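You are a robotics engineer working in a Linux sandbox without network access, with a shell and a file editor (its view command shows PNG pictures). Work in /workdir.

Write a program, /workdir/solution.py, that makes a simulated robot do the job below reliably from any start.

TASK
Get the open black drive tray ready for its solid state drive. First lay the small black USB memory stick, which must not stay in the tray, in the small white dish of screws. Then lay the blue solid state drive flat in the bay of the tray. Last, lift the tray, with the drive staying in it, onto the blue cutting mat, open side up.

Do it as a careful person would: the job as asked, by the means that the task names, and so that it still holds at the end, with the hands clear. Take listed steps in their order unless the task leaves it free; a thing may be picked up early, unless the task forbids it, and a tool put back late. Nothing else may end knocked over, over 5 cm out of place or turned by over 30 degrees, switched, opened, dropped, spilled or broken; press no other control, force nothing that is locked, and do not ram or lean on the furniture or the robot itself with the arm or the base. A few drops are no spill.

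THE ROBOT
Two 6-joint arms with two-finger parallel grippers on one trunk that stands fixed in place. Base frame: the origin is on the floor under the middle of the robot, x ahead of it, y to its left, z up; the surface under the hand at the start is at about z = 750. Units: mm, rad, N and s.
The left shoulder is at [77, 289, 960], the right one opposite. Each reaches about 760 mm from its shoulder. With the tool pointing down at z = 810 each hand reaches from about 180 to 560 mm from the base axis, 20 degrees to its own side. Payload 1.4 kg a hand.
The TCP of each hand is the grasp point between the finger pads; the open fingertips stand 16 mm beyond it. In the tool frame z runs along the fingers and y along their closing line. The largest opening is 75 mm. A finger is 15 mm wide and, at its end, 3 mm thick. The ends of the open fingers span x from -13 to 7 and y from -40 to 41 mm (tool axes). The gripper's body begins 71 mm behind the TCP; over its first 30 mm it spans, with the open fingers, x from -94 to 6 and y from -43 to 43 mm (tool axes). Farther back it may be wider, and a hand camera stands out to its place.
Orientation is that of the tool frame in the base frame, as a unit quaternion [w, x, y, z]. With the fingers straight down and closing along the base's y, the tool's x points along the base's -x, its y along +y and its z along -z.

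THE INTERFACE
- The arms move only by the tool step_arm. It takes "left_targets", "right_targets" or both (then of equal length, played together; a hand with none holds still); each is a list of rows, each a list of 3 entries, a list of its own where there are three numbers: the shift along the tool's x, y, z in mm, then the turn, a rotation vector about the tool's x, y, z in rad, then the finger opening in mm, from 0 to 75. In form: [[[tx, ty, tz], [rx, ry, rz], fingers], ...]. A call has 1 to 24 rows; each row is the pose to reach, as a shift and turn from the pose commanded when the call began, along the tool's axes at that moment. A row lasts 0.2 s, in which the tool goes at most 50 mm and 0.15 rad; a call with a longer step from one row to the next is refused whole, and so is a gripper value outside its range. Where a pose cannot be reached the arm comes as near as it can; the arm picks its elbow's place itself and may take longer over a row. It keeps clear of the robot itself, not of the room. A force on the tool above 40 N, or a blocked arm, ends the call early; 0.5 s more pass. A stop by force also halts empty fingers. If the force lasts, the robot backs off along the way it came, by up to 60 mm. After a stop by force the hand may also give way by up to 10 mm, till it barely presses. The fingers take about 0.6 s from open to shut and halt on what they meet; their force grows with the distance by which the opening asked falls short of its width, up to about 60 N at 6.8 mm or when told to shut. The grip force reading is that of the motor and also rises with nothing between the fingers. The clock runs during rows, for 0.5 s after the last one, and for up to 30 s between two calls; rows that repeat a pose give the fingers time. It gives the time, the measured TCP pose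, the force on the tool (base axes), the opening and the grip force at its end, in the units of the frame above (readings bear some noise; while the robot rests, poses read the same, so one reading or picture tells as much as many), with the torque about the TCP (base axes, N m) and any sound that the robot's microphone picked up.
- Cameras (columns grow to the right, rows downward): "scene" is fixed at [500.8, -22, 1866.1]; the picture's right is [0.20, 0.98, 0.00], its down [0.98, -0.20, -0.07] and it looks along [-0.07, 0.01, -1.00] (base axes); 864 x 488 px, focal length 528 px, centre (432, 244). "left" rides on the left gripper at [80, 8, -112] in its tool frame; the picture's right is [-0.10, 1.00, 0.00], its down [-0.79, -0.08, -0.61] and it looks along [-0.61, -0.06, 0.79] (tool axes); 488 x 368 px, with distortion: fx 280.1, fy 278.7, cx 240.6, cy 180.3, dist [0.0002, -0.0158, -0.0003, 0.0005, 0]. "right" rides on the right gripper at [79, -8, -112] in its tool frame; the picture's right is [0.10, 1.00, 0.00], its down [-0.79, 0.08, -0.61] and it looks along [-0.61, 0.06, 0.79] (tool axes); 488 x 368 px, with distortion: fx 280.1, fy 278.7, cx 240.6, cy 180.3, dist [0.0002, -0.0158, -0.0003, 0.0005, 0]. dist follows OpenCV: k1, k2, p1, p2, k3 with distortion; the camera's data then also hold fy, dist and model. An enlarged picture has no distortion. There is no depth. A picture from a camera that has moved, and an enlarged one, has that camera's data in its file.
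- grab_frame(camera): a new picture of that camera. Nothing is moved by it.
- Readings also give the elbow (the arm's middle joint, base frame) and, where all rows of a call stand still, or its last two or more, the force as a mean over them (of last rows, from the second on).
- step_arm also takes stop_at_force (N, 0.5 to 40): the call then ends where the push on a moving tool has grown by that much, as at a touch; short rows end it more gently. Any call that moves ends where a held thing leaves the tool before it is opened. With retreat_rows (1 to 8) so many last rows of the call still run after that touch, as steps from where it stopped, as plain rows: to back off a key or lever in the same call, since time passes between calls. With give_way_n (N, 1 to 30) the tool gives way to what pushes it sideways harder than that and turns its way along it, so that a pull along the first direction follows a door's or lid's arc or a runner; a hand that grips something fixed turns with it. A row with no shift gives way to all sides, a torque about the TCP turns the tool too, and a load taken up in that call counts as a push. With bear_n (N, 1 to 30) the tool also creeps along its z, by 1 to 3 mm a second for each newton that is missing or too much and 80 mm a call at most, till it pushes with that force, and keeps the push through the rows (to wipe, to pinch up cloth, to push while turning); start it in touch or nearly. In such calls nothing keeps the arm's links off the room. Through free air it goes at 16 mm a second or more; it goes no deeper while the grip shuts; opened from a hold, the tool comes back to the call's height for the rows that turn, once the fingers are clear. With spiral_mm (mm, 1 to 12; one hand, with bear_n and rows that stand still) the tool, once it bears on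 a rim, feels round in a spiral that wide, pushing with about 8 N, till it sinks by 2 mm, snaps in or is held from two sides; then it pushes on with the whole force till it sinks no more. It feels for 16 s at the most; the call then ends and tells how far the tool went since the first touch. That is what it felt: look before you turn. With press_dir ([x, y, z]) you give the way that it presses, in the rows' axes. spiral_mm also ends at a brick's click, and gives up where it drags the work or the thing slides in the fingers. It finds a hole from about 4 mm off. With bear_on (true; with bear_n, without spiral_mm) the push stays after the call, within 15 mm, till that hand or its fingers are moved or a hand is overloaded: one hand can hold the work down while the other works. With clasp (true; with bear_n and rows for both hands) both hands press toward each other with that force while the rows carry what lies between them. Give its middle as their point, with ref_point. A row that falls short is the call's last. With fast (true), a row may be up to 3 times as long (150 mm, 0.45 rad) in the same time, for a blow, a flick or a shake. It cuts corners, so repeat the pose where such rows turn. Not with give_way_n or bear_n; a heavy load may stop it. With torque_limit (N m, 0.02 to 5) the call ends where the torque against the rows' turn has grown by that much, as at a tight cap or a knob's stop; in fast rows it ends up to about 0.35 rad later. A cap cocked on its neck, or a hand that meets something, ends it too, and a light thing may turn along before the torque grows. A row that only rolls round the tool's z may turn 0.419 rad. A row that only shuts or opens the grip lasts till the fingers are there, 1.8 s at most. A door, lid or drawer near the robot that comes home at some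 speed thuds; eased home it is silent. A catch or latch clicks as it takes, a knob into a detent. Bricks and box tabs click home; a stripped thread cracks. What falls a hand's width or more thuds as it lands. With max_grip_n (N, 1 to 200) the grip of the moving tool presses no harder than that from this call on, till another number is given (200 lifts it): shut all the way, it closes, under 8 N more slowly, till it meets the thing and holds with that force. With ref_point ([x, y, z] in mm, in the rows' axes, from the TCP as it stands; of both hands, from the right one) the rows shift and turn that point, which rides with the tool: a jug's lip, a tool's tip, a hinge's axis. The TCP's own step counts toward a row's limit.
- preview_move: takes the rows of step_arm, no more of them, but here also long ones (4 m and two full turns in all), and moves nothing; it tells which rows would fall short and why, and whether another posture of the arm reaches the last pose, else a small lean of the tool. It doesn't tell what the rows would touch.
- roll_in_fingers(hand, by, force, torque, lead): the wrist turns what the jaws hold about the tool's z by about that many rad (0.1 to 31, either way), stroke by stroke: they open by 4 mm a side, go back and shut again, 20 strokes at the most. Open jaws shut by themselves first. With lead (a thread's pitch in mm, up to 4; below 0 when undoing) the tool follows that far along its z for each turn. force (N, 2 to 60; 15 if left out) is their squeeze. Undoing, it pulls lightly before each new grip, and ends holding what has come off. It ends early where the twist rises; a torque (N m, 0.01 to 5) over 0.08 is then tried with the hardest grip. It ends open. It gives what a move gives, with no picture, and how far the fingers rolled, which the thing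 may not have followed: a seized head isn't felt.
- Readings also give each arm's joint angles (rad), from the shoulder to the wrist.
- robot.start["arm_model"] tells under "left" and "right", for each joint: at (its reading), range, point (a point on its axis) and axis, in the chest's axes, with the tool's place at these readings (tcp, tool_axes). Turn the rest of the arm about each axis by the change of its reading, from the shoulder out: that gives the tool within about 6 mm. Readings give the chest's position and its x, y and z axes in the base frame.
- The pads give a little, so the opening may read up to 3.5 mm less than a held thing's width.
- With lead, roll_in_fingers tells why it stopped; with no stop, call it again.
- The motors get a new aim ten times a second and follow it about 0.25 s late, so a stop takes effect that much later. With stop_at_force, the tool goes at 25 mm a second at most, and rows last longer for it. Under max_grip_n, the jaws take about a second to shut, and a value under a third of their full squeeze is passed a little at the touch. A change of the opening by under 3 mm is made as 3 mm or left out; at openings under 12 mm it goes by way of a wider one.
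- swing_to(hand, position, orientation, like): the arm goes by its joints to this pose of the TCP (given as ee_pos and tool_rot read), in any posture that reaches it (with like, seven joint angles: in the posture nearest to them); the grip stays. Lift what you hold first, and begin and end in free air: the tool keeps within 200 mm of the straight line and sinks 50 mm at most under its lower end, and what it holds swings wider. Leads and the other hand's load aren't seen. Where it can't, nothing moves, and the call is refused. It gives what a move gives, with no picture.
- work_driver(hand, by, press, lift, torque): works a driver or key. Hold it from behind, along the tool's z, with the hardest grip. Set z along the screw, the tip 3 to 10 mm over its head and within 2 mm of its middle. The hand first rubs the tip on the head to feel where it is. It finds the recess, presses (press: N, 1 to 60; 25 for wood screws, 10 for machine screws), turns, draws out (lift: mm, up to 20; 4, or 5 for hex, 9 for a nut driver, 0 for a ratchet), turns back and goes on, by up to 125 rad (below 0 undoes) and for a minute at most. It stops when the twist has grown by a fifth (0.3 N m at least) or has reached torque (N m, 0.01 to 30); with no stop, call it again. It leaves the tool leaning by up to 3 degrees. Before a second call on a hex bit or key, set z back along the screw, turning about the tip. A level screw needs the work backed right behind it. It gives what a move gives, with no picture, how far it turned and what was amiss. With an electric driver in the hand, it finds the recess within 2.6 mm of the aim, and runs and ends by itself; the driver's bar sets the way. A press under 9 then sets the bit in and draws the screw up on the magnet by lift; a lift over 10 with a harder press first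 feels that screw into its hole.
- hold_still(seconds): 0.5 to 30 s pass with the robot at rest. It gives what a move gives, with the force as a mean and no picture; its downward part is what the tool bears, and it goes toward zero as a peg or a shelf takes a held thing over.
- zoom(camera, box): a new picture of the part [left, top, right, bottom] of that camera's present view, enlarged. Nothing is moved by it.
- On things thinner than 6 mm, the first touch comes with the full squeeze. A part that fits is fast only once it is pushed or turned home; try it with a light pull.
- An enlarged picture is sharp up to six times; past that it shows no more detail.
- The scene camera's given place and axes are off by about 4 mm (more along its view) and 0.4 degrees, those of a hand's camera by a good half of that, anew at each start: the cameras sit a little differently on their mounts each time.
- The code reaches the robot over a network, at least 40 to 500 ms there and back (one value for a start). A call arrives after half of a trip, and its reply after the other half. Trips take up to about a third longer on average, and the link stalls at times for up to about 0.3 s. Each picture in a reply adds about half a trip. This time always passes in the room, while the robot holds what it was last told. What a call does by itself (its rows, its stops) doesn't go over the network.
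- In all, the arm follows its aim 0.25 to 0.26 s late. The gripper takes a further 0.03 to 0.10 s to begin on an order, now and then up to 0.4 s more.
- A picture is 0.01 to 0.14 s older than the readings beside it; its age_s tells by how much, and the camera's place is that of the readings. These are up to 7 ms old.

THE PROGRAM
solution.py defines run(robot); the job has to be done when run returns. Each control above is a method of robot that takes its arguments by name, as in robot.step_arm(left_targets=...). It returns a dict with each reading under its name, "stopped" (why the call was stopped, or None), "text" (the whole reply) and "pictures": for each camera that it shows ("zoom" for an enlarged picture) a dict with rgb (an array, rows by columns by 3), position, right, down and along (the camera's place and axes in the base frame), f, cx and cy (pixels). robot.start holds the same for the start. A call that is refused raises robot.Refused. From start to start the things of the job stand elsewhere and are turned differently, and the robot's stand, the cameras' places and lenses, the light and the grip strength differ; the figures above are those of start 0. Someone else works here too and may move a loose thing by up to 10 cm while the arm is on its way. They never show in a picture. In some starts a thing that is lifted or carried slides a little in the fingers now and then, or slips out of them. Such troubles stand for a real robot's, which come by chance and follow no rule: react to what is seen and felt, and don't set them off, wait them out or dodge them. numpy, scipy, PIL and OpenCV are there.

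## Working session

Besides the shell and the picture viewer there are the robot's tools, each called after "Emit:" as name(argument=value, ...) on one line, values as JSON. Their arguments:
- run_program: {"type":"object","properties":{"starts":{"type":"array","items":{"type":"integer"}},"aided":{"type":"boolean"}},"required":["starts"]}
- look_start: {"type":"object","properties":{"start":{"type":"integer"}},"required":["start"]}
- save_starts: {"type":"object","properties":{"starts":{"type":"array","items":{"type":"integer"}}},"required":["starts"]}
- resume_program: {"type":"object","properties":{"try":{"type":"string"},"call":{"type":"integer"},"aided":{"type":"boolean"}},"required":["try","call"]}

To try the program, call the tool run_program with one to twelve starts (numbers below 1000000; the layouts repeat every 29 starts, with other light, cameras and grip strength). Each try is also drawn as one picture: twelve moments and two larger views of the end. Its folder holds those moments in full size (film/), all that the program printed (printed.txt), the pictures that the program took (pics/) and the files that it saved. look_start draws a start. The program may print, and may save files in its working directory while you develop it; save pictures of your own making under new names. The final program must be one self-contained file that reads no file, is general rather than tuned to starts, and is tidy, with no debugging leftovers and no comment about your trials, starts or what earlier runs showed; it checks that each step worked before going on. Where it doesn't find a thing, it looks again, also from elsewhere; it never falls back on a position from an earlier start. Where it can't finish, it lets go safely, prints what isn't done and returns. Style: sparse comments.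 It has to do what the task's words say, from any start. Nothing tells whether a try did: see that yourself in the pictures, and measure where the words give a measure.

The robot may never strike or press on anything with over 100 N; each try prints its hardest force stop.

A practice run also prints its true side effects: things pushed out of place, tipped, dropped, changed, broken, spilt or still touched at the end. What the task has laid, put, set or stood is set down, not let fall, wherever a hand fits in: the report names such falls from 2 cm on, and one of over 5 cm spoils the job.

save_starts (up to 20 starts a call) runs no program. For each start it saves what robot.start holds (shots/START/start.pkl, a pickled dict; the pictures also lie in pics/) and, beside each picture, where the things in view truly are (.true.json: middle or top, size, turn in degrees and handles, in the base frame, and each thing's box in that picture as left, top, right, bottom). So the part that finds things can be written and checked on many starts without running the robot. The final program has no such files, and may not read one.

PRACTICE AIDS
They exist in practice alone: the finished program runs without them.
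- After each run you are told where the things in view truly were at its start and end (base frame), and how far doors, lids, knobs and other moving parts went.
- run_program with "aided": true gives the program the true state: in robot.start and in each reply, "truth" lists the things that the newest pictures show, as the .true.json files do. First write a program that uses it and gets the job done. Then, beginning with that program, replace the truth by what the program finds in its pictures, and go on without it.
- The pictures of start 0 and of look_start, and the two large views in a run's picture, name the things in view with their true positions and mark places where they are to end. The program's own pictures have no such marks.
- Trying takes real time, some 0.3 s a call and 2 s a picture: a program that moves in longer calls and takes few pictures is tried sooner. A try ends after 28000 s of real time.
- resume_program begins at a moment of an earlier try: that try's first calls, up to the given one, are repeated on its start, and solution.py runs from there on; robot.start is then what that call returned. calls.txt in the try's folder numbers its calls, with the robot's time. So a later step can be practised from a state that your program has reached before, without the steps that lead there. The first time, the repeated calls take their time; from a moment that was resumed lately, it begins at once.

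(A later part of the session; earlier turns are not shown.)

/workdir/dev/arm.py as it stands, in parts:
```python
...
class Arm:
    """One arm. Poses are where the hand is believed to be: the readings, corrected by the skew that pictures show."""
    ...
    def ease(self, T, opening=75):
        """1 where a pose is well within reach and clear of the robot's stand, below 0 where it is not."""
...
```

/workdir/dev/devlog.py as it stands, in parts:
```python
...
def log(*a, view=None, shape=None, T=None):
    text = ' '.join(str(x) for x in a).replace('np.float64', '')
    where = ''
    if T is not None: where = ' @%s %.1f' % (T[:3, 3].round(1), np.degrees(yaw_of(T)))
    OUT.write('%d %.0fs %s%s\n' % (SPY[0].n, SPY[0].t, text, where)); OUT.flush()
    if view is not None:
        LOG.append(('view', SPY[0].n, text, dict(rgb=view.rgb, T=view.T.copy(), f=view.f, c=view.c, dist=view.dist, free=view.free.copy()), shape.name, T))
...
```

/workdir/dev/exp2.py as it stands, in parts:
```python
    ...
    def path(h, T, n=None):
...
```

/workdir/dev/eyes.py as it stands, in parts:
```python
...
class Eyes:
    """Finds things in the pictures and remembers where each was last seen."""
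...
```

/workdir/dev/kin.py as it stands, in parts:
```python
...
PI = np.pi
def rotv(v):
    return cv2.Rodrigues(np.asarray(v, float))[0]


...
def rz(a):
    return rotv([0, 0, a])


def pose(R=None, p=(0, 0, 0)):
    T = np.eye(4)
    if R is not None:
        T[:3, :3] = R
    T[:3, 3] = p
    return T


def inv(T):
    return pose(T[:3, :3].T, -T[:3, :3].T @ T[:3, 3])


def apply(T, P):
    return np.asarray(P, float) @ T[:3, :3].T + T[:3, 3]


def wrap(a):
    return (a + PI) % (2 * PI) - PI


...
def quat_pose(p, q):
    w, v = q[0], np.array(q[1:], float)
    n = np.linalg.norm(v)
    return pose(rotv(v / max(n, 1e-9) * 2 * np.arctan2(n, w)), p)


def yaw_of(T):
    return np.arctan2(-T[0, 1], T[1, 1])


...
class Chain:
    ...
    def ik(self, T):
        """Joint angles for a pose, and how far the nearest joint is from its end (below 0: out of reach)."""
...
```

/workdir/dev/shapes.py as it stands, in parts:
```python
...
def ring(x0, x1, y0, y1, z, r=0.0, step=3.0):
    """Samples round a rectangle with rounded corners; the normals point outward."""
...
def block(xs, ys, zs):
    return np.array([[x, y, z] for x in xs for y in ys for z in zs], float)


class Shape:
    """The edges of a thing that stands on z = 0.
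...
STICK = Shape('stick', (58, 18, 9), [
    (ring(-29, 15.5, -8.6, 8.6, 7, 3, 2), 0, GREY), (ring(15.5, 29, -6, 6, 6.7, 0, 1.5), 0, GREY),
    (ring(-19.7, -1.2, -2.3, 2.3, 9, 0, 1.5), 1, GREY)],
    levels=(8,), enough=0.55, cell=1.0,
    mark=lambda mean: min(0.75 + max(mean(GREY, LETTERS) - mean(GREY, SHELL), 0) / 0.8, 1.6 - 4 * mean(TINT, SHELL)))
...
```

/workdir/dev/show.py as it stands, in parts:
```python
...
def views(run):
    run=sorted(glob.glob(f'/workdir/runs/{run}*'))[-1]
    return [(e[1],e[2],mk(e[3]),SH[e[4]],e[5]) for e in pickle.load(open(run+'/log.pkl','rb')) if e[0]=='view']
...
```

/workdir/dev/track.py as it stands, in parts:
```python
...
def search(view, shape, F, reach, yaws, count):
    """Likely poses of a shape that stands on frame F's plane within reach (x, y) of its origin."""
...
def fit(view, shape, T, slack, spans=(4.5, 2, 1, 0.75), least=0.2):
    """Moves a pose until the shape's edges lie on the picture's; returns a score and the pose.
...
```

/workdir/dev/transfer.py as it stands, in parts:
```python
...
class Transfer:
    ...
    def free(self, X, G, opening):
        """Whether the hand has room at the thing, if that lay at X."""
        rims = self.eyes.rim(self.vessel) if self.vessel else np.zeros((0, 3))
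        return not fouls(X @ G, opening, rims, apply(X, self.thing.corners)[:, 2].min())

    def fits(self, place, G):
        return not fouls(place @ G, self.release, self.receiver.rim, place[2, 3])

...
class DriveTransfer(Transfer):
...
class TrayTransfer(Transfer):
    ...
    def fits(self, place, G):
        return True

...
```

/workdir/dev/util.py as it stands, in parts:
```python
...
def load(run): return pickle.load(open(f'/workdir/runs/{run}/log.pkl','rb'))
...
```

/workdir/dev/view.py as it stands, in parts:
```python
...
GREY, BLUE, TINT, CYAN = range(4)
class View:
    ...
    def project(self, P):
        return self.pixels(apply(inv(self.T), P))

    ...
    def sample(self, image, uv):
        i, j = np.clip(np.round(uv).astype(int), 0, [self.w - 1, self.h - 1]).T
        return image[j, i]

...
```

View /workdir/dev/a.png

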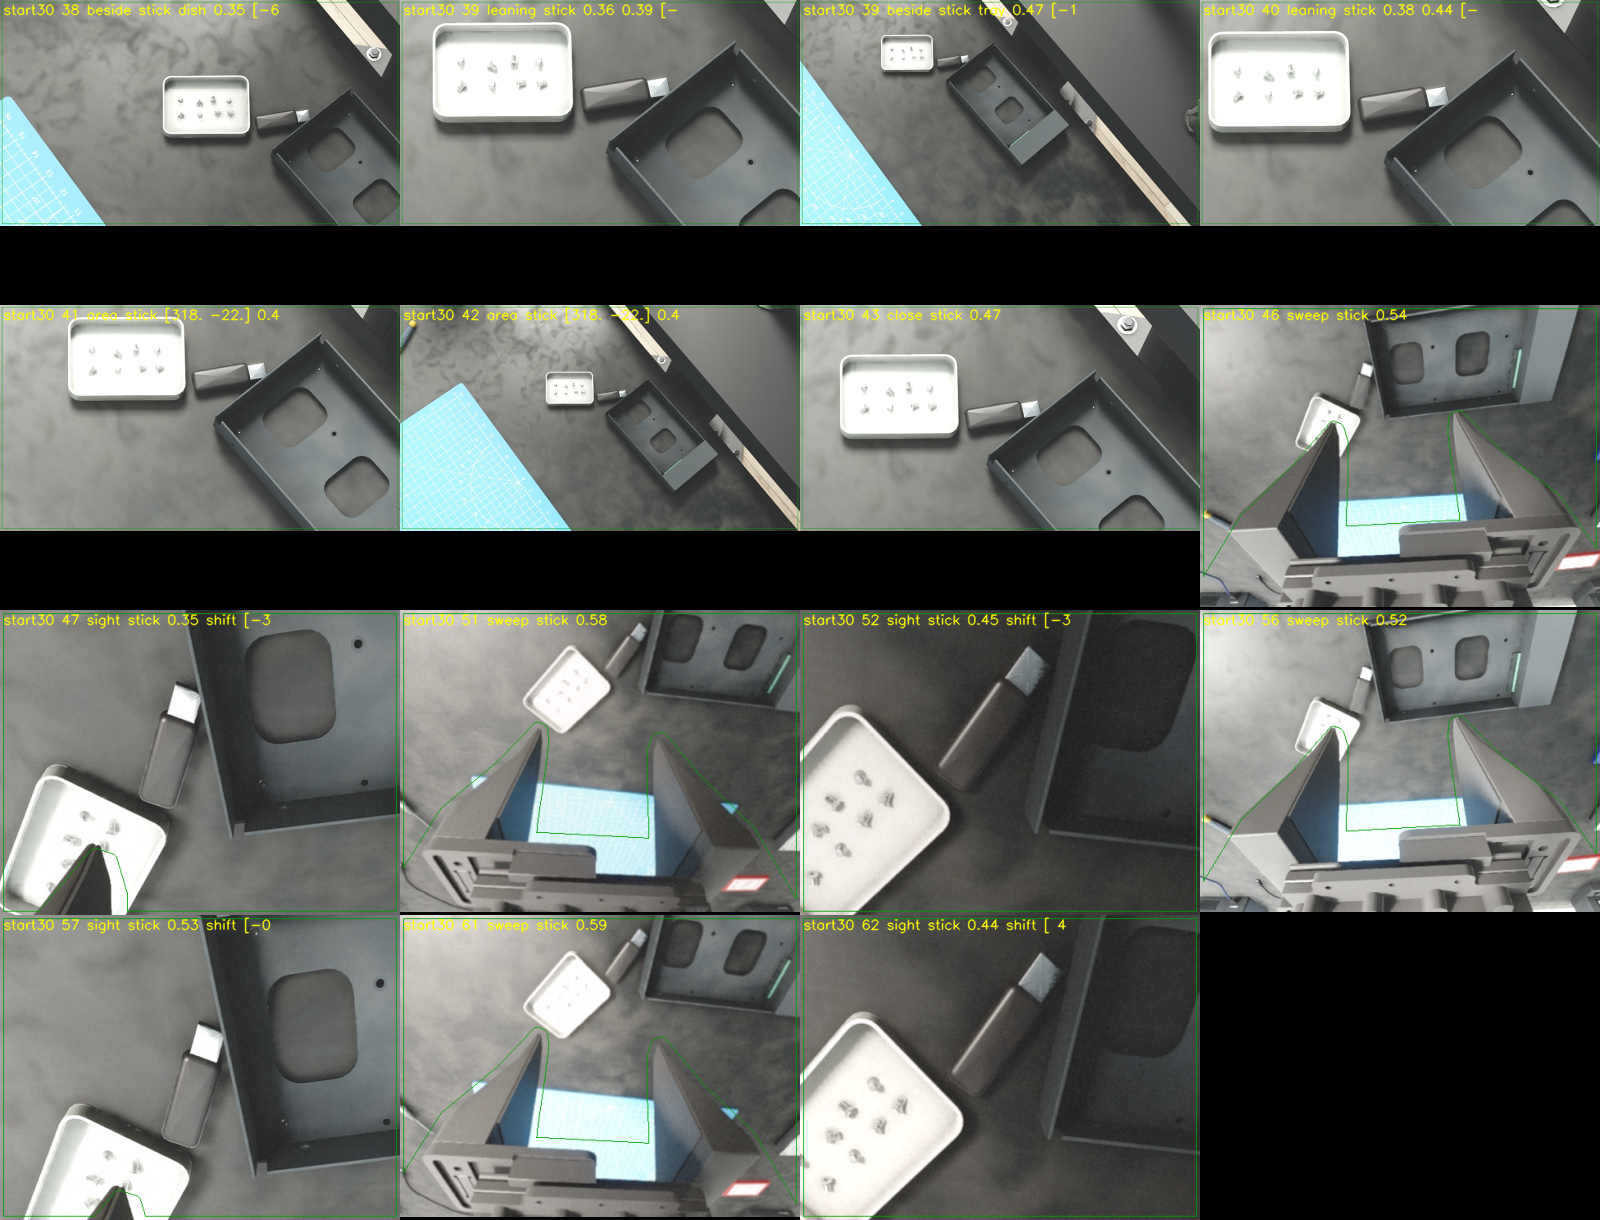

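```bash
cd /workdir/dev; cat exp5.py exp4.py; cat util.py | head -40; cat > t25.py <<'E'
import sys; sys.path.insert(0,'/workdir/dev')
from util import *
from arm import *
import pickle,glob
L=pickle.load(open('/workdir/runs/015_start25/log.pkl','rb'))
np.set_printoptions(precision=1,suppress=True,linewidth=200)
for e in L:
    if e[0]=='call' and e[2]=='step_arm' and any('out of reach' in k for k in e[4]):
        r=e[4]; T=quat_pose(r['left_ee_pos'],r['left_tool_rot'])
        print(e[1],T[:3,3],np.degrees(yaw_of(T)).round(),np.array(r['left_joint angles']).round(2).tolist(),[r[k] for k in r if 'out of reach' in k])
        print('  body',apply(T,Arm.BODY).round().tolist())
        print('  elbow',r['left_elbow'])
E
python3 t25.py | head -20
```

```text
from arm import *
def run(robot):
    rng=np.random.default_rng(1)
    for side,sg in (('left',1),('right',-1)):
        arm=Arm(robot,side)
        for P,yaw in (((320,sg*290,840),-1.9*sg),((450,sg*120,840),0.2)):
            T0=pose(down(yaw),P); arm.least=2
            arm.move(raised(T0,60)); arm.move(T0)
            for k in range(8):
                for least in (2,4,8):
                    arm.least=least
                    T=pose(T0[:3,:3],T0[:3,3]+rng.normal(size=3)*1.3)
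                    arm.move(T,1000); log('small',side,least,arm.miss(T).round(1))
                    if k%2:
                        T=raised(T,-9); arm.move(T,1000); log('down',side,least,arm.miss(T).round(1))
                        arm.move(T0,1000); log('up',side,least,arm.miss(T0).round(1))
        arm.least=2; arm.move(raised(T0,100)); arm.move(arm.home)
import pickle,re
def run(robot):
    L,R=Arm(robot,'left'),Arm(robot,'right')
    R.move(R.home); L.move(pose(down(-0.4),(330,170,900)))
    rng=np.random.default_rng(0); log=[]
    def probe(P,g):
        rows=[[ (inv(L.aim)@T)[:3,3].tolist(), logm((inv(L.aim)@T)[:3,:3]).tolist(),g] for T in P]
        t=robot.preview_move(left_targets=rows)['text']
        m=re.search(r'\(row (\d+): (.*?); short by ([\d.]+) mm and ([\d.]+)',t)
        return (int(m[1]),m[2],float(m[3]),float(m[4])) if m else t
    for k in range(260):
        if k==180: L.grip(24)
        yaw=np.radians(rng.uniform(-125,75)); p=np.radians(rng.uniform(-35,35)); z=rng.choice([767,767,781,812,840]); g=75 if k<180 else 24
        Rm=down(yaw,p)
        P=[pose(Rm,(340,230,900))]+[pose(Rm,(x,230,z)) for x in np.arange(340,110,-10)]
        log.append((yaw,p,z,g,P,probe(P,g)))
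    reach=[]
    for k in range(40):
        yaw=np.radians(rng.uniform(-100,100)); p=np.radians(rng.uniform(-15,35)); Rm=down(yaw,p)
        P=[pose(Rm,(440,300,850))]+[pose(Rm,(x,300,781)) for x in np.arange(480,710,10)]
        r=probe(P,24); print(round(np.degrees(yaw)),round(np.degrees(p)),r, [round(L.chain.ik(P[i])[1],2) for i in range(r[0]-4,r[0])] if type(r)==tuple and r[0]>3 else '', L.chain.ik(P[r[0]-2])[0].round(2) if type(r)==tuple else '')
    pickle.dump((log,L.aim,L.read),open('log.pkl','wb'))
import sys; sys.path.insert(0,'/workdir/dev')
import pickle, numpy as np, cv2, glob, os, json
np.set_printoptions(precision=2,suppress=True,linewidth=170)
def load(run): return pickle.load(open(f'/workdir/runs/{run}/log.pkl','rb'))
def pics(log, pat):
    out=[]
    for e in log:
        if e[0].startswith(pat) and e[1]['pictures']:
            out.append((e[0],e[1],list(e[1]['pictures'].values())[0]))
    return out
def sheet(ims, n, path, size=None):
    if size is None: size=(max(i.shape[1] for i in ims),max(i.shape[0] for i in ims))
    o=[]
    for i in ims:
        s=min(size[0]/i.shape[1],size[1]/i.shape[0])
        if abs(s-1)>0.02: i=cv2.resize(i,None,fx=s,fy=s,interpolation=cv2.INTER_AREA if s<1 else cv2.INTER_CUBIC)
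        c=np.zeros((size[1],size[0],3),np.uint8); i=i[:size[1],:size[0]]; c[:i.shape[0],:i.shape[1]]=i; o.append(c)
    while len(o)%n: o.append(np.zeros_like(o[0]))
    cv2.imwrite(path,np.vstack([np.hstack(o[k:k+n]) for k in range(0,len(o),n)])[:,:,::-1])
def grid(im,x0,y0,s):
    im=im.copy()
    for x in range(-100,101,10):
        u=int((x-x0)*s)
        if 0<=u<im.shape[1]: cv2.line(im,(u,0),(u,8),(255,255,0)); cv2.putText(im,str(x),(u-10,20),0,0.35,(255,255,0))
    for y in range(-100,101,10):
        v=int((y-y0)*s)
        if 0<=v<im.shape[0]: cv2.line(im,(0,v),(8,v),(255,255,0)); cv2.putText(im,str(y),(10,v+3),0,0.35,(255,255,0))
    return im
def truth(r): return {x['name']:x for x in r.get('truth',[]) if not (x['name']=='solid state drive' and x['centre'][0]>700 and x['centre'][1]>250)}
def truths(L):
    """accumulated truth for each log entry"""
    cur={}; out=[]
    for e in L:
        cur=dict(cur); cur.update(truth(e[1])); out.append(cur)
    return out
def pics(log, pat):
    out=[]; T=truths(log)
    for e,t in zip(log,T):
        if e[0].startswith(pat) and e[1]['pictures']:
            r=dict(e[1]); r['T']=t
115 [245.2 222.  770.4] -120.0 [0.2, 0.23, 0.0, 2.54, 0.55, 1.09, -1.94] ["row 2 (row 2: the arm would meet the robot's body; short by 5.0 mm and 0.0 rad)"]
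  body [[182.0, 200.0, 884.0], [188.0, 211.0, 907.0], [260.0, 155.0, 883.0], [266.0, 166.0, 906.0], [225.0, 276.0, 835.0], [231.0, 286.0, 858.0], [303.0, 231.0, 835.0], [309.0, 242.0, 857.0]]
  elbow [139.8, 283.9, 1217.1]
129 [247.4 229.7 780.6] -119.0 [0.26, 0.13, 0.0, 2.57, 0.55, 1.21, -1.84] ["row 2 (row 2: the arm would meet the robot's body; short by 7.0 mm and 0.0 rad)"]
  body [[177.0, 194.0, 887.0], [182.0, 203.0, 911.0], [255.0, 150.0, 886.0], [260.0, 159.0, 910.0], [222.0, 275.0, 850.0], [227.0, 284.0, 874.0], [301.0, 231.0, 849.0], [305.0, 240.0, 873.0]]
  elbow [113.9, 285.9, 1221.9]
144 [249.3 229.9 780.1] -120.0 [0.26, 0.14, 0.0, 2.57, 0.54, 1.21, -1.85] ["row 2 (row 2: the arm would meet the robot's body; short by 5.0 mm and 0.0 rad)"]
  body [[178.0, 195.0, 886.0], [183.0, 203.0, 910.0], [256.0, 150.0, 885.0], [261.0, 158.0, 910.0], [224.0, 276.0, 849.0], [229.0, 284.0, 873.0], [302.0, 231.0, 849.0], [307.0, 239.0, 873.0]]
  elbow [114.9, 285.1, 1221.1]
159 [248.1 230.4 781.5] -120.0 [0.26, 0.13, 0.0, 2.57, 0.54, 1.21, -1.84] ["row 2 (row 2: the arm would meet the robot's body; short by 7.0 mm and 0.0 rad)"]
  body [[177.0, 195.0, 887.0], [181.0, 203.0, 911.0], [255.0, 151.0, 887.0], [260.0, 159.0, 911.0], [222.0, 276.0, 850.0], [227.0, 284.0, 875.0], [301.0, 232.0, 850.0], [306.0, 240.0, 874.0]]
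  elbow [112.0, 285.9, 1221.9]
174 [249.9 229.9 779.4] -120.0 [0.26, 0.15, 0.0, 2.56, 0.54, 1.21, -1.85] ["row 2 (row 2: the arm would meet the robot's body; short by 5.0 mm and 0.0 rad)"]
  body [[179.0, 195.0, 885.0], [184.0, 203.0, 909.0], [257.0, 150.0, 885.0], [262.0, 158.0, 909.0], [225.0, 276.0, 849.0], [229.0, 284.0, 873.0], [303.0, 231.0, 848.0], [308.0, 239.0, 872.0]]
  elbow [116.1, 285.1, 1221.1]
188 [250.1 229.4 779.1] -120.0 [0.26, 0.14, 0.0, 2.57, 0.53, 1.21, -1.84] ["row 2 (row 2: the arm would meet the robot's body; short by 4.0 mm and 0.0 rad)"]
  body [[178.0, 194.0, 885.0], [183.0, 203.0, 909.0], [257.0, 150.0, 885.0], [261.0, 158.0, 909.0], [224.0, 275.0, 848.0], [229.0, 284.0, 872.0], [303.0, 231.0, 848.0], [307.0, 239.0, 872.0]]
  elbow [116.0, 285.0, 1221.0]
202 [249.3 230.6 780.2] -120.0 [0.26, 0.14, 0.0, 2.57, 0.54, 1.21, -1.85] ["row 2 (row 2: the arm would meet the robot's body; short by 4.0 mm and 0.0 rad)"]
  body [[178.0, 195.0, 886.0], [183.0, 203.0, 910.0], [256.0, 151.0, 885.0], [261.0, 159.0, 910.0], [224.0, 276.0, 849.0], [229.0, 284.0, 873.0], [302.0, 232.0, 849.0], [307.0, 240.0, 873.0]]
```

```bash
cd /workdir/dev; cat dry.py; ls ../shots | wc -l; cat > t26.py <<'E'
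import sys; sys.path.insert(0,'/workdir/dev')
from util import *
import builtins; builtins.log=lambda *a,**k:None; builtins.LOG=[]
from job import *
class R: pass
r=R(); r.start=pickle.load(open('/workdir/shots/25/start.pkl','rb'))
arms=[Arm(r,'left'),Arm(r,'right')]; eyes=Eyes(r,arms)
X=pose(rz(np.radians(60)),(231,198,750)); F=pose(rz(np.radians(-92)),(414,-76,750))
eyes.seen['tray']=F
t=DriveTransfer(eyes,X,F)
print(arms[0].chain.limits)
for cost,G in t.grasps:
    tip=apply(G,(0,0,16))
    if not t.free(X,G,75) or cost>1.4 or abs(tip[0])<15: continue
    a=arms[0]; A=X@G
    if a.ease(A)<0.3: continue
    print(round(cost,2),tip.round(),'yaw',round(np.degrees(yaw_of(A))),'pitch',round(np.degrees(np.arcsin(-G[2,0]))),'A %.2f ik %.2f'%(a.ease(A),a.chain.ik(A)[1]),[(round(a.ease(F@p@G),2),t.fits(p,G),round(t.ease(a,A,F@p@G),2)) for c,p in t.places])
E
python3 t26.py | sed 's/np.float64//g'
```

```text
import sys,time; sys.path.insert(0,'/workdir/dev')
from util import *
import transfer, eyes as EY, arm as AR, collections
from transfer import *
for m in (transfer,EY,AR): m.log=lambda *a,**k:None
class S: n=0
AR.LOG=[]; AR.SPY=[S]
class R: pass
worst=[]
def send(self,aims,**o):
    import traceback
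    who='/'.join(f.name for f in traceback.extract_stack()[1:-2])
    room=min(self.chain.ik(T)[1] for T in aims); ease=min(self.ease(self.skewed(T),self.opening) for T in aims); z=min(T[2,3] for T in aims)
    st=[inv(a)@b for a,b in zip([self.aim]+aims,aims)]
    big=max(max(np.linalg.norm(D[:3,3])/50,np.linalg.norm(logm(D[:3,:3]))/.15) for D in st)
    if room<0.04 or ease<0.1 or big>0.97: print('   ',CUR,who,self.side,'room %.2f ease %.2f big %.2f'%(room,ease,big),aims[-1][:3,3].round())
    self.aim=self.read=aims[-1]
Arm.send=send; Arm.FRICTION=Arm.FRICTION*0
Arm.touch_down=lambda *a:None
def cal(self,b):
    toward=self.bearing(b); T = pose(down(toward, 0.45), (*b[:2, 3], TABLE + 130) - 190 * rz(toward)[:, 0])
    while self.ease(T) < 1 and T[0, 3] > 350: T[:3, 3] -= 10 * rz(toward)[:, 0]
    self.move(T); self.calibrated=True
Arm.calibrate=cal
Eyes.sight=lambda self,arm,shape,X,load=None:X
Eyes.sight_at=lambda self,arm,shape,X,*a:X
Transfer.watch_load=Transfer.check_grip=lambda self:None
Transfer.aim=lambda self,h: raised(self.goal(self.place),h)@inv(self.H)
rng=np.random.default_rng(int(sys.argv[1]))
for i in (map(int,sys.argv[2:]) if sys.argv[2:] else range(29)):
    s=pickle.load(open(f'/workdir/shots/{i}/start.pkl','rb')); t=truth({'truth':json.load(open(f'/workdir/shots/{i}/pics/000_scene.true.json'))['things']})
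    r=R(); r.start=s; arms=[Arm(r,'left'),Arm(r,'right')]; e=Eyes(r,arms)
    tray,drive,dish=[tpose(t[n]) for n in('enclosure tray','solid state drive','screw dish')]
    if int(sys.argv[1]):
        for T in (tray,dish,drive): T[:2,3]+=rng.normal(size=2)*8
        a=rng.uniform(0,7); drive[:2,3]+=rng.uniform(0,100)*np.array([np.cos(a),np.sin(a)])
    m=np.array(t['blue cutting mat']['top']); e.mat=lambda:(pose(None,(m[0],m[1],753)),np.array([150,225]))
    stick=tray@pose(rz(PI/2),(-20,0,5)); CUR=(i,'park'); e.park(); e.seen.update(tray=tray,dish=dish)
    for T in (StickTransfer(e,stick,dish),DriveTransfer(e,drive,tray),TrayTransfer(e,tray)):
        CUR=(i,T.thing.name)
        p=T.plan(T.X)
        if not p: print('   ',CUR,'no plan',T.X[:2,3].round())
        elif T.thing is not FULL_TRAY and np.abs(apply(p[1],(0,0,16))-((-5,0,2.5) if T.thing is STICK else (0,0,1))).max()>3: print('   ',CUR,'on',apply(p[1],(0,0,16)).round(1))
        try: T.run()
        except Trouble as x: print('   ',CUR,x,T.X[:2,3].round())
        e.park()
32
[[-2.58  3.02]
 [-1.54  2.06]
 [ 0.03  3.05]
 [-1.54  1.54]
 [ 0.03  3.11]
 [-2.06  2.06]]
0.67 [20.  0.  1.] yaw 60 pitch 0 A 0.98 ik 0.44 [((-1.75), True, (-1.75)), ((-0.67), True, (-0.67))]
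0.74 [19.  0.  1.] yaw 60 pitch -8 A 1.00 ik 0.49 [((-2.58), True, (-2.58)), ((-0.52), True, (-0.52))]
0.8 [19.  0.  1.] yaw 60 pitch -15 A 1.00 ik 0.54 [((-3.34), True, (-3.34)), ((-0.41), True, (-0.41))]
0.86 [19.  0.  2.] yaw 60 pitch -22 A 1.00 ik 0.60 [((-4.11), False, (-4.11)), ((-0.34), False, (-0.34))]
0.93 [18.  0.  4.] yaw -120 pitch 30 A 0.44 ik 0.11 [((-2.88), True, (-2.88)), (1.0, True, (0.44))]
1.07 [20.  0.  2.] yaw 60 pitch 0 A 1.00 ik 0.44 [((-1.75), True, (-1.75)), ((-0.67), True, (-0.67))]
1.14 [19.  0.  3.] yaw 60 pitch -8 A 1.00 ik 0.49 [((-2.59), True, (-2.59)), ((-0.52), True, (-0.52))]
1.2 [19.  0.  3.] yaw 60 pitch -15 A 1.00 ik 0.54 [((-3.34), True, (-3.34)), ((-0.41), True, (-0.41))]
1.26 [19.  0.  3.] yaw 60 pitch -22 A 1.00 ik 0.60 [((-4.11), False, (-4.11)), ((-0.34), False, (-0.34))]
1.33 [18.  0.  5.] yaw -120 pitch 30 A 0.44 ik 0.11 [((-2.88), True, (-2.88)), (1.0, True, (0.44))]
0.8 [-21.   0.   1.] yaw 60 pitch -15 A 0.47 ik 0.46 [((-2.29), True, (-2.29)), ((-0.71), True, (-0.71))]
0.86 [-21.   0.   2.] yaw 60 pitch -22 A 0.72 ik 0.50 [((-2.99), False, (-2.99)), ((-0.65), False, (-0.65))]
1.2 [-21.   0.   3.] yaw 60 pitch -15 A 0.47 ik 0.46 [((-2.29), True, (-2.29)), ((-0.71), True, (-0.71))]
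1.26 [-21.   0.   3.] yaw 60 pitch -22 A 0.72 ik 0.50 [((-2.99), False, (-2.99)), ((-0.65), False, (-0.65))]
1.07 [32.  0.  1.] yaw 60 pitch 0 A 1.00 ik 0.46 [((-2.04), True, (-2.04)), ((-0.59), True, (-0.59))]
1.14 [33.  0.  2.] yaw 60 pitch 8 A 0.45 ik 0.42 [((-1.22), True, (-1.22)), ((-0.78), True, (-0.78))]
1.14 [31.  0.  1.] yaw 60 pitch -8 A 1.00 ik 0.51 [((-2.9), True, (-2.9)), ((-0.43), True, (-0.43))]
1.2 [31.  0.  1.] yaw 60 pitch -15 A 1.00 ik 0.57 [((-3.68), True, (-3.68)), ((-0.32), True, (-0.32))]
1.26 [31.  0.  2.] yaw 60 pitch -22 A 1.00 ik 0.63 [((-4.47), False, (-4.47)), ((-0.24), False, (-0.24))]
1.26 [31.  0.  3.] yaw -120 pitch 22 A 0.39 ik 0.20 [((-2.3), True, (-2.3)), (1.0, True, (0.39))]
1.26 [-33.   0.   2.] yaw 60 pitch -22 A 0.35 ik 0.48 [((-2.67), False, (-2.67)), ((-0.74), False, (-0.74))]
```

```bash
cd /workdir/dev; cat > t25.py <<'E'
import sys; sys.path.insert(0,'/workdir/dev')
from util import *
from arm import *
class R: pass
r=R(); r.start=pickle.load(open('/workdir/shots/25/start.pkl','rb')); a=Arm(r,'left')
def clear(T,opening=75):
    jaw = a.JAW + (0, opening / 2, 0); P=np.vstack([jaw, jaw * (1, -1, 1), a.BODY, a.nominal[:3, 3] + (2, 0, -4)])
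    x, y, z = apply(T, P).T
    ahead, above = x - 165, np.maximum(z - 859, 795 - z)
    plate = np.where((ahead > 0) & (above > 0), np.hypot(ahead, above), np.maximum(ahead, above))
    c = np.minimum(plate, np.hypot(x - a.chain.base[0], y - a.chain.base[1]) - 72); c[-1]-=22
    k=c.argmin(); return round(c[k],1),P[k],apply(T,P[k]).round()
L=pickle.load(open('/workdir/runs/015_start25/log.pkl','rb'))
aim=None
for e in L:
    if e[0]=='call' and e[2]=='step_arm' and 'left_targets' in e[3]:
        rr=e[4]; T=quat_pose(rr['left_ee_pos'],rr['left_tool_rot'])
        if aim is None: aim=a.read
        rows=[aim@pose(rotv(w[1]),w[0]) for w in e[3]['left_targets']]
        bad=[rr[k] for k in rr if 'out of reach' in k]
        if 105<e[1]<150 and min(clear(x)[0] for x in rows)<25: print(e[1],'read',clear(T),'aims',[clear(x)[0] for x in rows][-4:],bad)
        aim=T if bad or rr['stopped'] else rows[-1]
E
python3 t25.py | sed 's/np.float64//g; s/array//g'; grep -l "robot's body" ../runs/*/dev.txt
```

```text
110 read ((19.0), ([-48. , -59.5, -42. ]), ([184., 233., 853.])) aims [(21.9), (19.7), (18.4), (18.4)] []
112 read ((6.3), ([-66. , -68.5, -64. ]), ([171., 233., 861.])) aims [(12.5), (5.8), (5.8)] []
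113 read ((9.0), ([-66. , -68.5, -64. ]), ([173., 234., 863.])) aims [(12.7), (12.7)] []
115 read ((8.4), ([-66. , -68.5, -64. ]), ([173., 233., 859.])) aims [(5.8), (5.3), (5.3)] ["row 2 (row 2: the arm would meet the robot's body; short by 5.0 mm and 0.0 rad)"]
116 read ((44.9), ([ -4. , -40.5,  16. ]), ([201., 232., 886.])) aims [(41.9), (47.5), (50.6), (50.6)] []
127 read ((17.2), ([-66. , -68.5, -64. ]), ([171., 230., 875.])) aims [(22.6), (20.1), (16.9), (16.9)] []
129 read ((7.7), ([-66. , -68.5, -64. ]), ([170., 230., 865.])) aims [(9.7), (6.5), (6.5)] ["row 2 (row 2: the arm would meet the robot's body; short by 7.0 mm and 0.0 rad)"]
130 read ((47.8), ([ -4. , -40.5,  16. ]), ([209., 239., 879.])) aims [(47.5), (50.1), (52.3), (52.3)] []
142 read ((17.6), ([-66. , -68.5, -64. ]), ([172., 231., 875.])) aims [(22.9), (19.9), (17.0), (17.0)] []
144 read ((8.1), ([-66. , -68.5, -64. ]), ([171., 231., 864.])) aims [(9.9), (5.9), (5.9)] ["row 2 (row 2: the arm would meet the robot's body; short by 5.0 mm and 0.0 rad)"]
145 read ((48.0), ([ -4. , -40.5,  16. ]), ([210., 243., 877.])) aims [(48.7), (51.1), (53.2), (53.2)] []
../runs/015_start25/dev.txt
```

```bash
cd /workdir/dev; grep -v drift ../runs/015_start27/dev.txt | cut -c1-200 | sed 's/  */ /g' | awk '$1>=36 && $1<=100'; python3 show.py 015_start27 'stick|hand' 38-90
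```

```text
36 59s area dish [ 313. -269.] 0.9 @[ 308.5 -261.9 768.5] -17.9
37 59s area tray [267. 27.] 0.94 @[257.6 44.3 750.1] 110.2
37 59s beside stick dish 0.38 [28.7 29.7 5. ] @[ 344.9 -242.5 773.5] -17.3
38 59s leaning stick 0.3 0.3 [27. 31.2 7.4] tilt [16. -5.] @[ 343.7 -240.5 775.9] -15.3
38 59s beside stick tray 0.77 [-113.4 -11.1 5. ] @[307.1 -58.3 755. ] -170.4
39 59s leaning stick 0.66 0.68 [-116.9 -6.3 31.5] tilt [6. 1.] @[303.8 -63.2 781.6] -169.4
40 59s area stick [313. -73.] 0.63 @[307.8 -57.6 748.1] -171.4
41 59s area stick [313. -73.] 0.77 @[307.6 -56.1 747.2] -169.7
42 59s close stick 0.66 @[307.6 -56.8 748.4] -170.3
42 59s plan stick right 2.54 pitch -15 on [-17. -0. 3.] at [348. -55. 768.] 10 to [ 308. -262. 758.] 162 ease 0.61
42 59s nudge [20. 0. 0.] left 1.0
46 71s calibrate left 0.82 [-6.1 -0.7 1.4] @[-6.1 -0.7 1.4] -0.1
48 77s sight tray 0.85 shift [ 3.2 -25.6 -1.7] tilt [-1.3 3.2] @[260.8 18.7 748.3] 109.4
49 77s inside stick 0.68 [-0.5 -1.2 0.1] @[306.4 -76.4 753.9] -171.2
49 77s leaning stick 0.68 0.71 [-112.3 -11.7 0.2] tilt [-3. -0.] @[306.2 -76.4 754. ] -170.2
49 77s plan stick right 3.2 pitch -22 on [-16.5 -0. 3.4] at [347. -73. 773.] 10 to [ 308. -262. 758.] 162 ease 0.34
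51 80s sight tray 0.86 shift [-1.5 -2.1 0.2] tilt [ 0.1 -0. ] @[256.4 23.5 754. ] 109.5
52 80s inside stick 0.65 [-0.1 -0. -0.1] @[305.1 -78.4 753.9] -170.1
52 80s leaning stick 0.65 0.67 [-113.4 -10.1 -3.6] tilt [0. 0.] @[303.9 -80. 750.3] -171.8
55 84s lower [ 0. 0.4 -0.7]
56 86s touch 7.5 7.3 [304.2 -79.7 779.4]
58 91s drawn [341.4 -81. 779.2] [-2. -3. 9.3]
60 94s sight tray 0.84 shift [2.8 2.4 0.4] tilt [ 0.1 -0. ] @[259.4 25.9 754.3] 109.6
61 94s inside stick 0.45 [-9.7 4.1 -0. ] @[331.4 -80.2 750.4] -176.0
61 94s leaning stick 0.45 0.74 [-123.8 -47.5 14.2] tilt [-11. -2.] @[345.9 -74.8 768.3] -167.9
61 94s plan stick right 0.62 pitch -8 on [-4.4 -0. 2.5] at [349. -74. 788.] 12 to [ 308. -262. 758.] 162 ease 1.0
66 110s sight dish 0.92 shift [ 4.6 -5.5 8.3] tilt [ 0.5 -0.7] @[ 313.1 -267.4 758.3] -19.7
68 113s sight tray 0.89 shift [10.9 5.7 -4.5] tilt [-1.7 0. ] @[270.4 31.6 749.6] 108.4
69 113s inside stick 0.66 [ 6.6 3.4 -0.1] @[344.9 -75.4 764.8] -172.3
71 116s sight tray 0.86 shift [ 0.1 0.8 -1. ] tilt [-0.1 -0.3] @[266.5 32.4 751. ] 108.5
72 116s inside stick 0.71 [-0. 0. -0.2] @[345.1 -74.9 763.2] -172.2
72 116s miss 40 [ 1.7 -0.3 -3.1] z 763.2
74 118s sight tray 0.81 shift [ 1.1 -0.4 0.1] tilt [0.2 0.1] @[267.5 31.6 750.7] 108.2
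75 118s inside stick 0.67 [ 0.3 -0. -0.5] @[345.5 -75.8 762.7] -172.6
75 118s miss 12 [ 0.3 -0.3 -1.3] z 762.7
76 121s lower [-0.7 -0.9 0.9]
77 124s gap 0.0
77 124s PRINT the stick is not in the fingers
82 135s area dish [ 314. -269.] 0.9 @[ 308.5 -261.9 768.5] -17.9
83 135s area tray [268. 32.] 0.94 @[257.6 44.4 750.1] 110.2
83 135s beside stick dish 0.37 [-29.1 -21. 5. ] @[ 274.3 -272.9 773.5] 161.4
84 135s leaning stick 0.34 0.34 [-28.8 -21. 0.1] tilt [-0. 0.] @[ 274.6 -273. 768.6] 162.4
84 135s beside stick tray 0.56 [ 57. -26. 5.] @[262.4 106.9 755.1] 19.4
85 135s leaning stick 0.45 0.51 [ 53.9 -24.7 19. ] tilt [34. 13.] @[262.2 103.5 769. ] 28.5
86 135s area stick [347. -74.] 0.79 @[340.5 -59.9 752.8] -170.0
86 135s plan stick right 0.5 pitch 0 on [-5. 0. 2.5] at [345. -59. 768.] 10 to [ 308. -262. 758.] 162 ease 1.0
88 141s sight dish 0.91 shift [ 3. -6.3 5.5] tilt [1.2 0.2] @[ 311.5 -268.1 755.5] -19.7
90 144s sight stick 0.77 shift [ 6.4 -13.8 4. ] tilt [-0.2 -0. ] @[346.8 -73.7 754. ] -171.9
92 147s sight stick 0.75 shift [ 0.4 -0.9 0.5] tilt [-0.2 0.1] @[347.2 -74.6 754.5] -172.2
92 147s miss 40 [-0.1 0.2 1.3] z 754.5
94 149s sight stick 0.76 shift [-1.2 0.7 0.3] tilt [-0.3 -0. ] @[346. -73.9 754.8] -171.7
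94 149s miss 12 [ 0.7 0.2 -0.5] z 754.8
96 152s lower [-0.2 -0.1 0.6]
97 154s gap 17.4
98 156s gap 17.4
99 156s in hand 0.79 [-0.2 -0.1 -1.1] [-0.1 -0. -0.3] @[347.9 -73.3 798.4] -172.1
100 161s gap 17.4
21
```

View /workdir/dev/a.png

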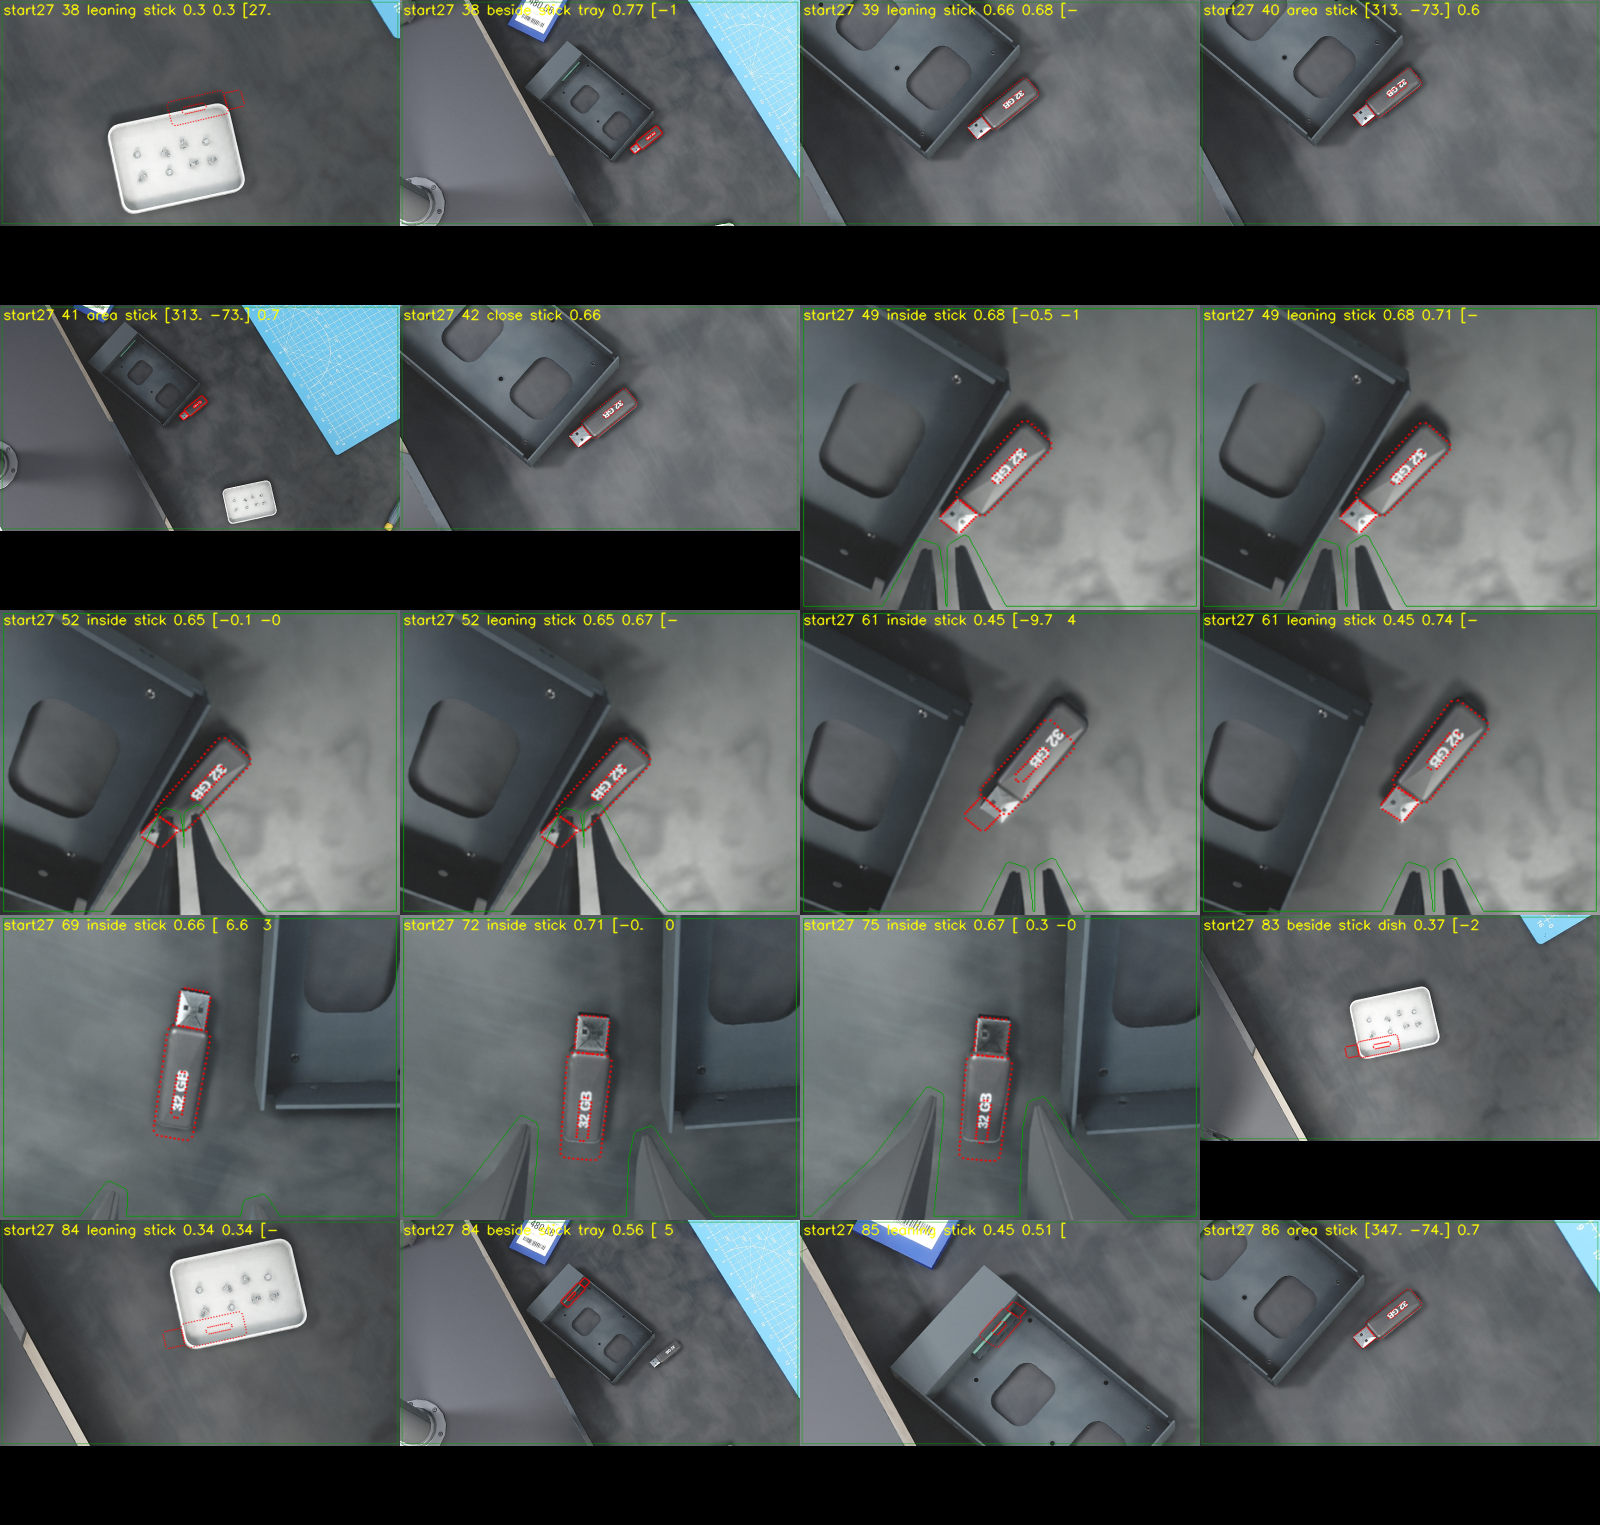

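```bash
cd /workdir/dev; mkdir -p old/v15; cp kin.py view.py shapes.py track.py arm.py eyes.py transfer.py job.py old/v15/; cat > t27.py <<'E'
import sys; sys.path.insert(0,'/workdir/dev')
from show import *
from multiprocessing import Pool
PLUG=block(range(18,28,2),(-4,0,4),(7,))
BACK=block(range(-25,12,4),(-5,0,5),(9,))
BL=Shape('stick',(58,18,9),[(ring(-29, 15.5, -8.6, 8.6, 7, 3, 2), 0, GREY), (ring(15.5, 29, -6, 6, 6.7, 0, 1.5), 1, GREY)],levels=(8,),cell=1.0)
def means(v,T):
    def mean(layer,P):
        uv=v.project(apply(T,P)); f=v.sample(v.free,uv); return float(v.sample(v.layers[layer],uv)@f)/max(int(f.sum()),1)
    return mean(GREY,PLUG)-mean(GREY,BACK),mean(GREY,BACK),mean(TINT,BACK),mean(TINT,PLUG)
def job(run):
    out=[]
    for n,text,v,sh,T in views(run):
        if sh.name!='stick' or n>130 or not re.match('beside|area|close|sweep|sight|inside',text): continue
        kind=text.split()[0]; s0=float(re.search(r' (\d\.\d+)',text)[1])
        reach=(100,100) if kind in('beside','area','sweep') else (25,25)
        slack=(4,4,.7,.01,.01,.1) if kind in('beside','inside') else (10,10,8,.005,.005,.1) if kind in('area','close') else (10,10,6,.02,.02,.1)
        F=pose(T[:3,:3],T[:3,3])
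        for C in search(v,STICK,F,reach,PI,6):
            s,B=fit(v,BL,C,slack); s1,A=fit(v,STICK,C,slack)
            d=np.linalg.norm((inv(T)@B)[:2,3]); a=abs(wrap(yaw_of(B)-yaw_of(T)))
            out.append((run,n,kind,s0,s1,s,d,a,*means(v,B),B))
    return out
if __name__=='__main__':
    import re
    runs=[os.path.basename(r) for r in sorted(glob.glob('/workdir/runs/01[2-5]*'))]
    with Pool(6) as p: res=sum(p.map(job,runs),[])
    pickle.dump(res,open('/tmp/blank.pkl','wb')); print(len(res))
E
sed -i 's/^from multiprocessing/import re\nfrom multiprocessing/' t27.py; nproc; time OMP_NUM_THREADS=1 OPENBLAS_NUM_THREADS=1 python3 t27.py
cat > t28.py <<'E'
import pickle,numpy as np
R=pickle.load(open('/tmp/blank.pkl','rb'))
def true(r): return r[6]<3 and r[7]<0.1 and r[3]>0.64
up=[r for r in R if true(r)]
for k in ('beside','area','close','inside','sight'):
    a=np.array([[r[4],r[5],*r[8:12]] for r in up if r[2]==k])
    if len(a): print(k,len(a),'\n',np.percentile(a,[0,10,50,100],axis=0).round(2))
print('start30')
for r in R:
    if r[0]=='015_start30' and r[1]>37 and r[1]<63 and r[5]>0.5: print(r[1],r[2],np.round(r[4:12],2),r[12][:3,3].round())
print('false')
f=[r for r in R if not(r[6]<9 and r[7]<0.2 and r[3]>0.6) and not (r[0]=='015_start30' and r[1]>37) and r[8]>0.2]
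for r in sorted(f,key=lambda r:-r[5])[:25]: print(r[0],r[1],r[2],np.round(r[3:12],2),r[12][:3,3].round())
E
python3 t28.py
```

```text
2
Still running in the background as job /tmp/bash_jobs.1000/f68a5e8b2092 (pid 6066).
```

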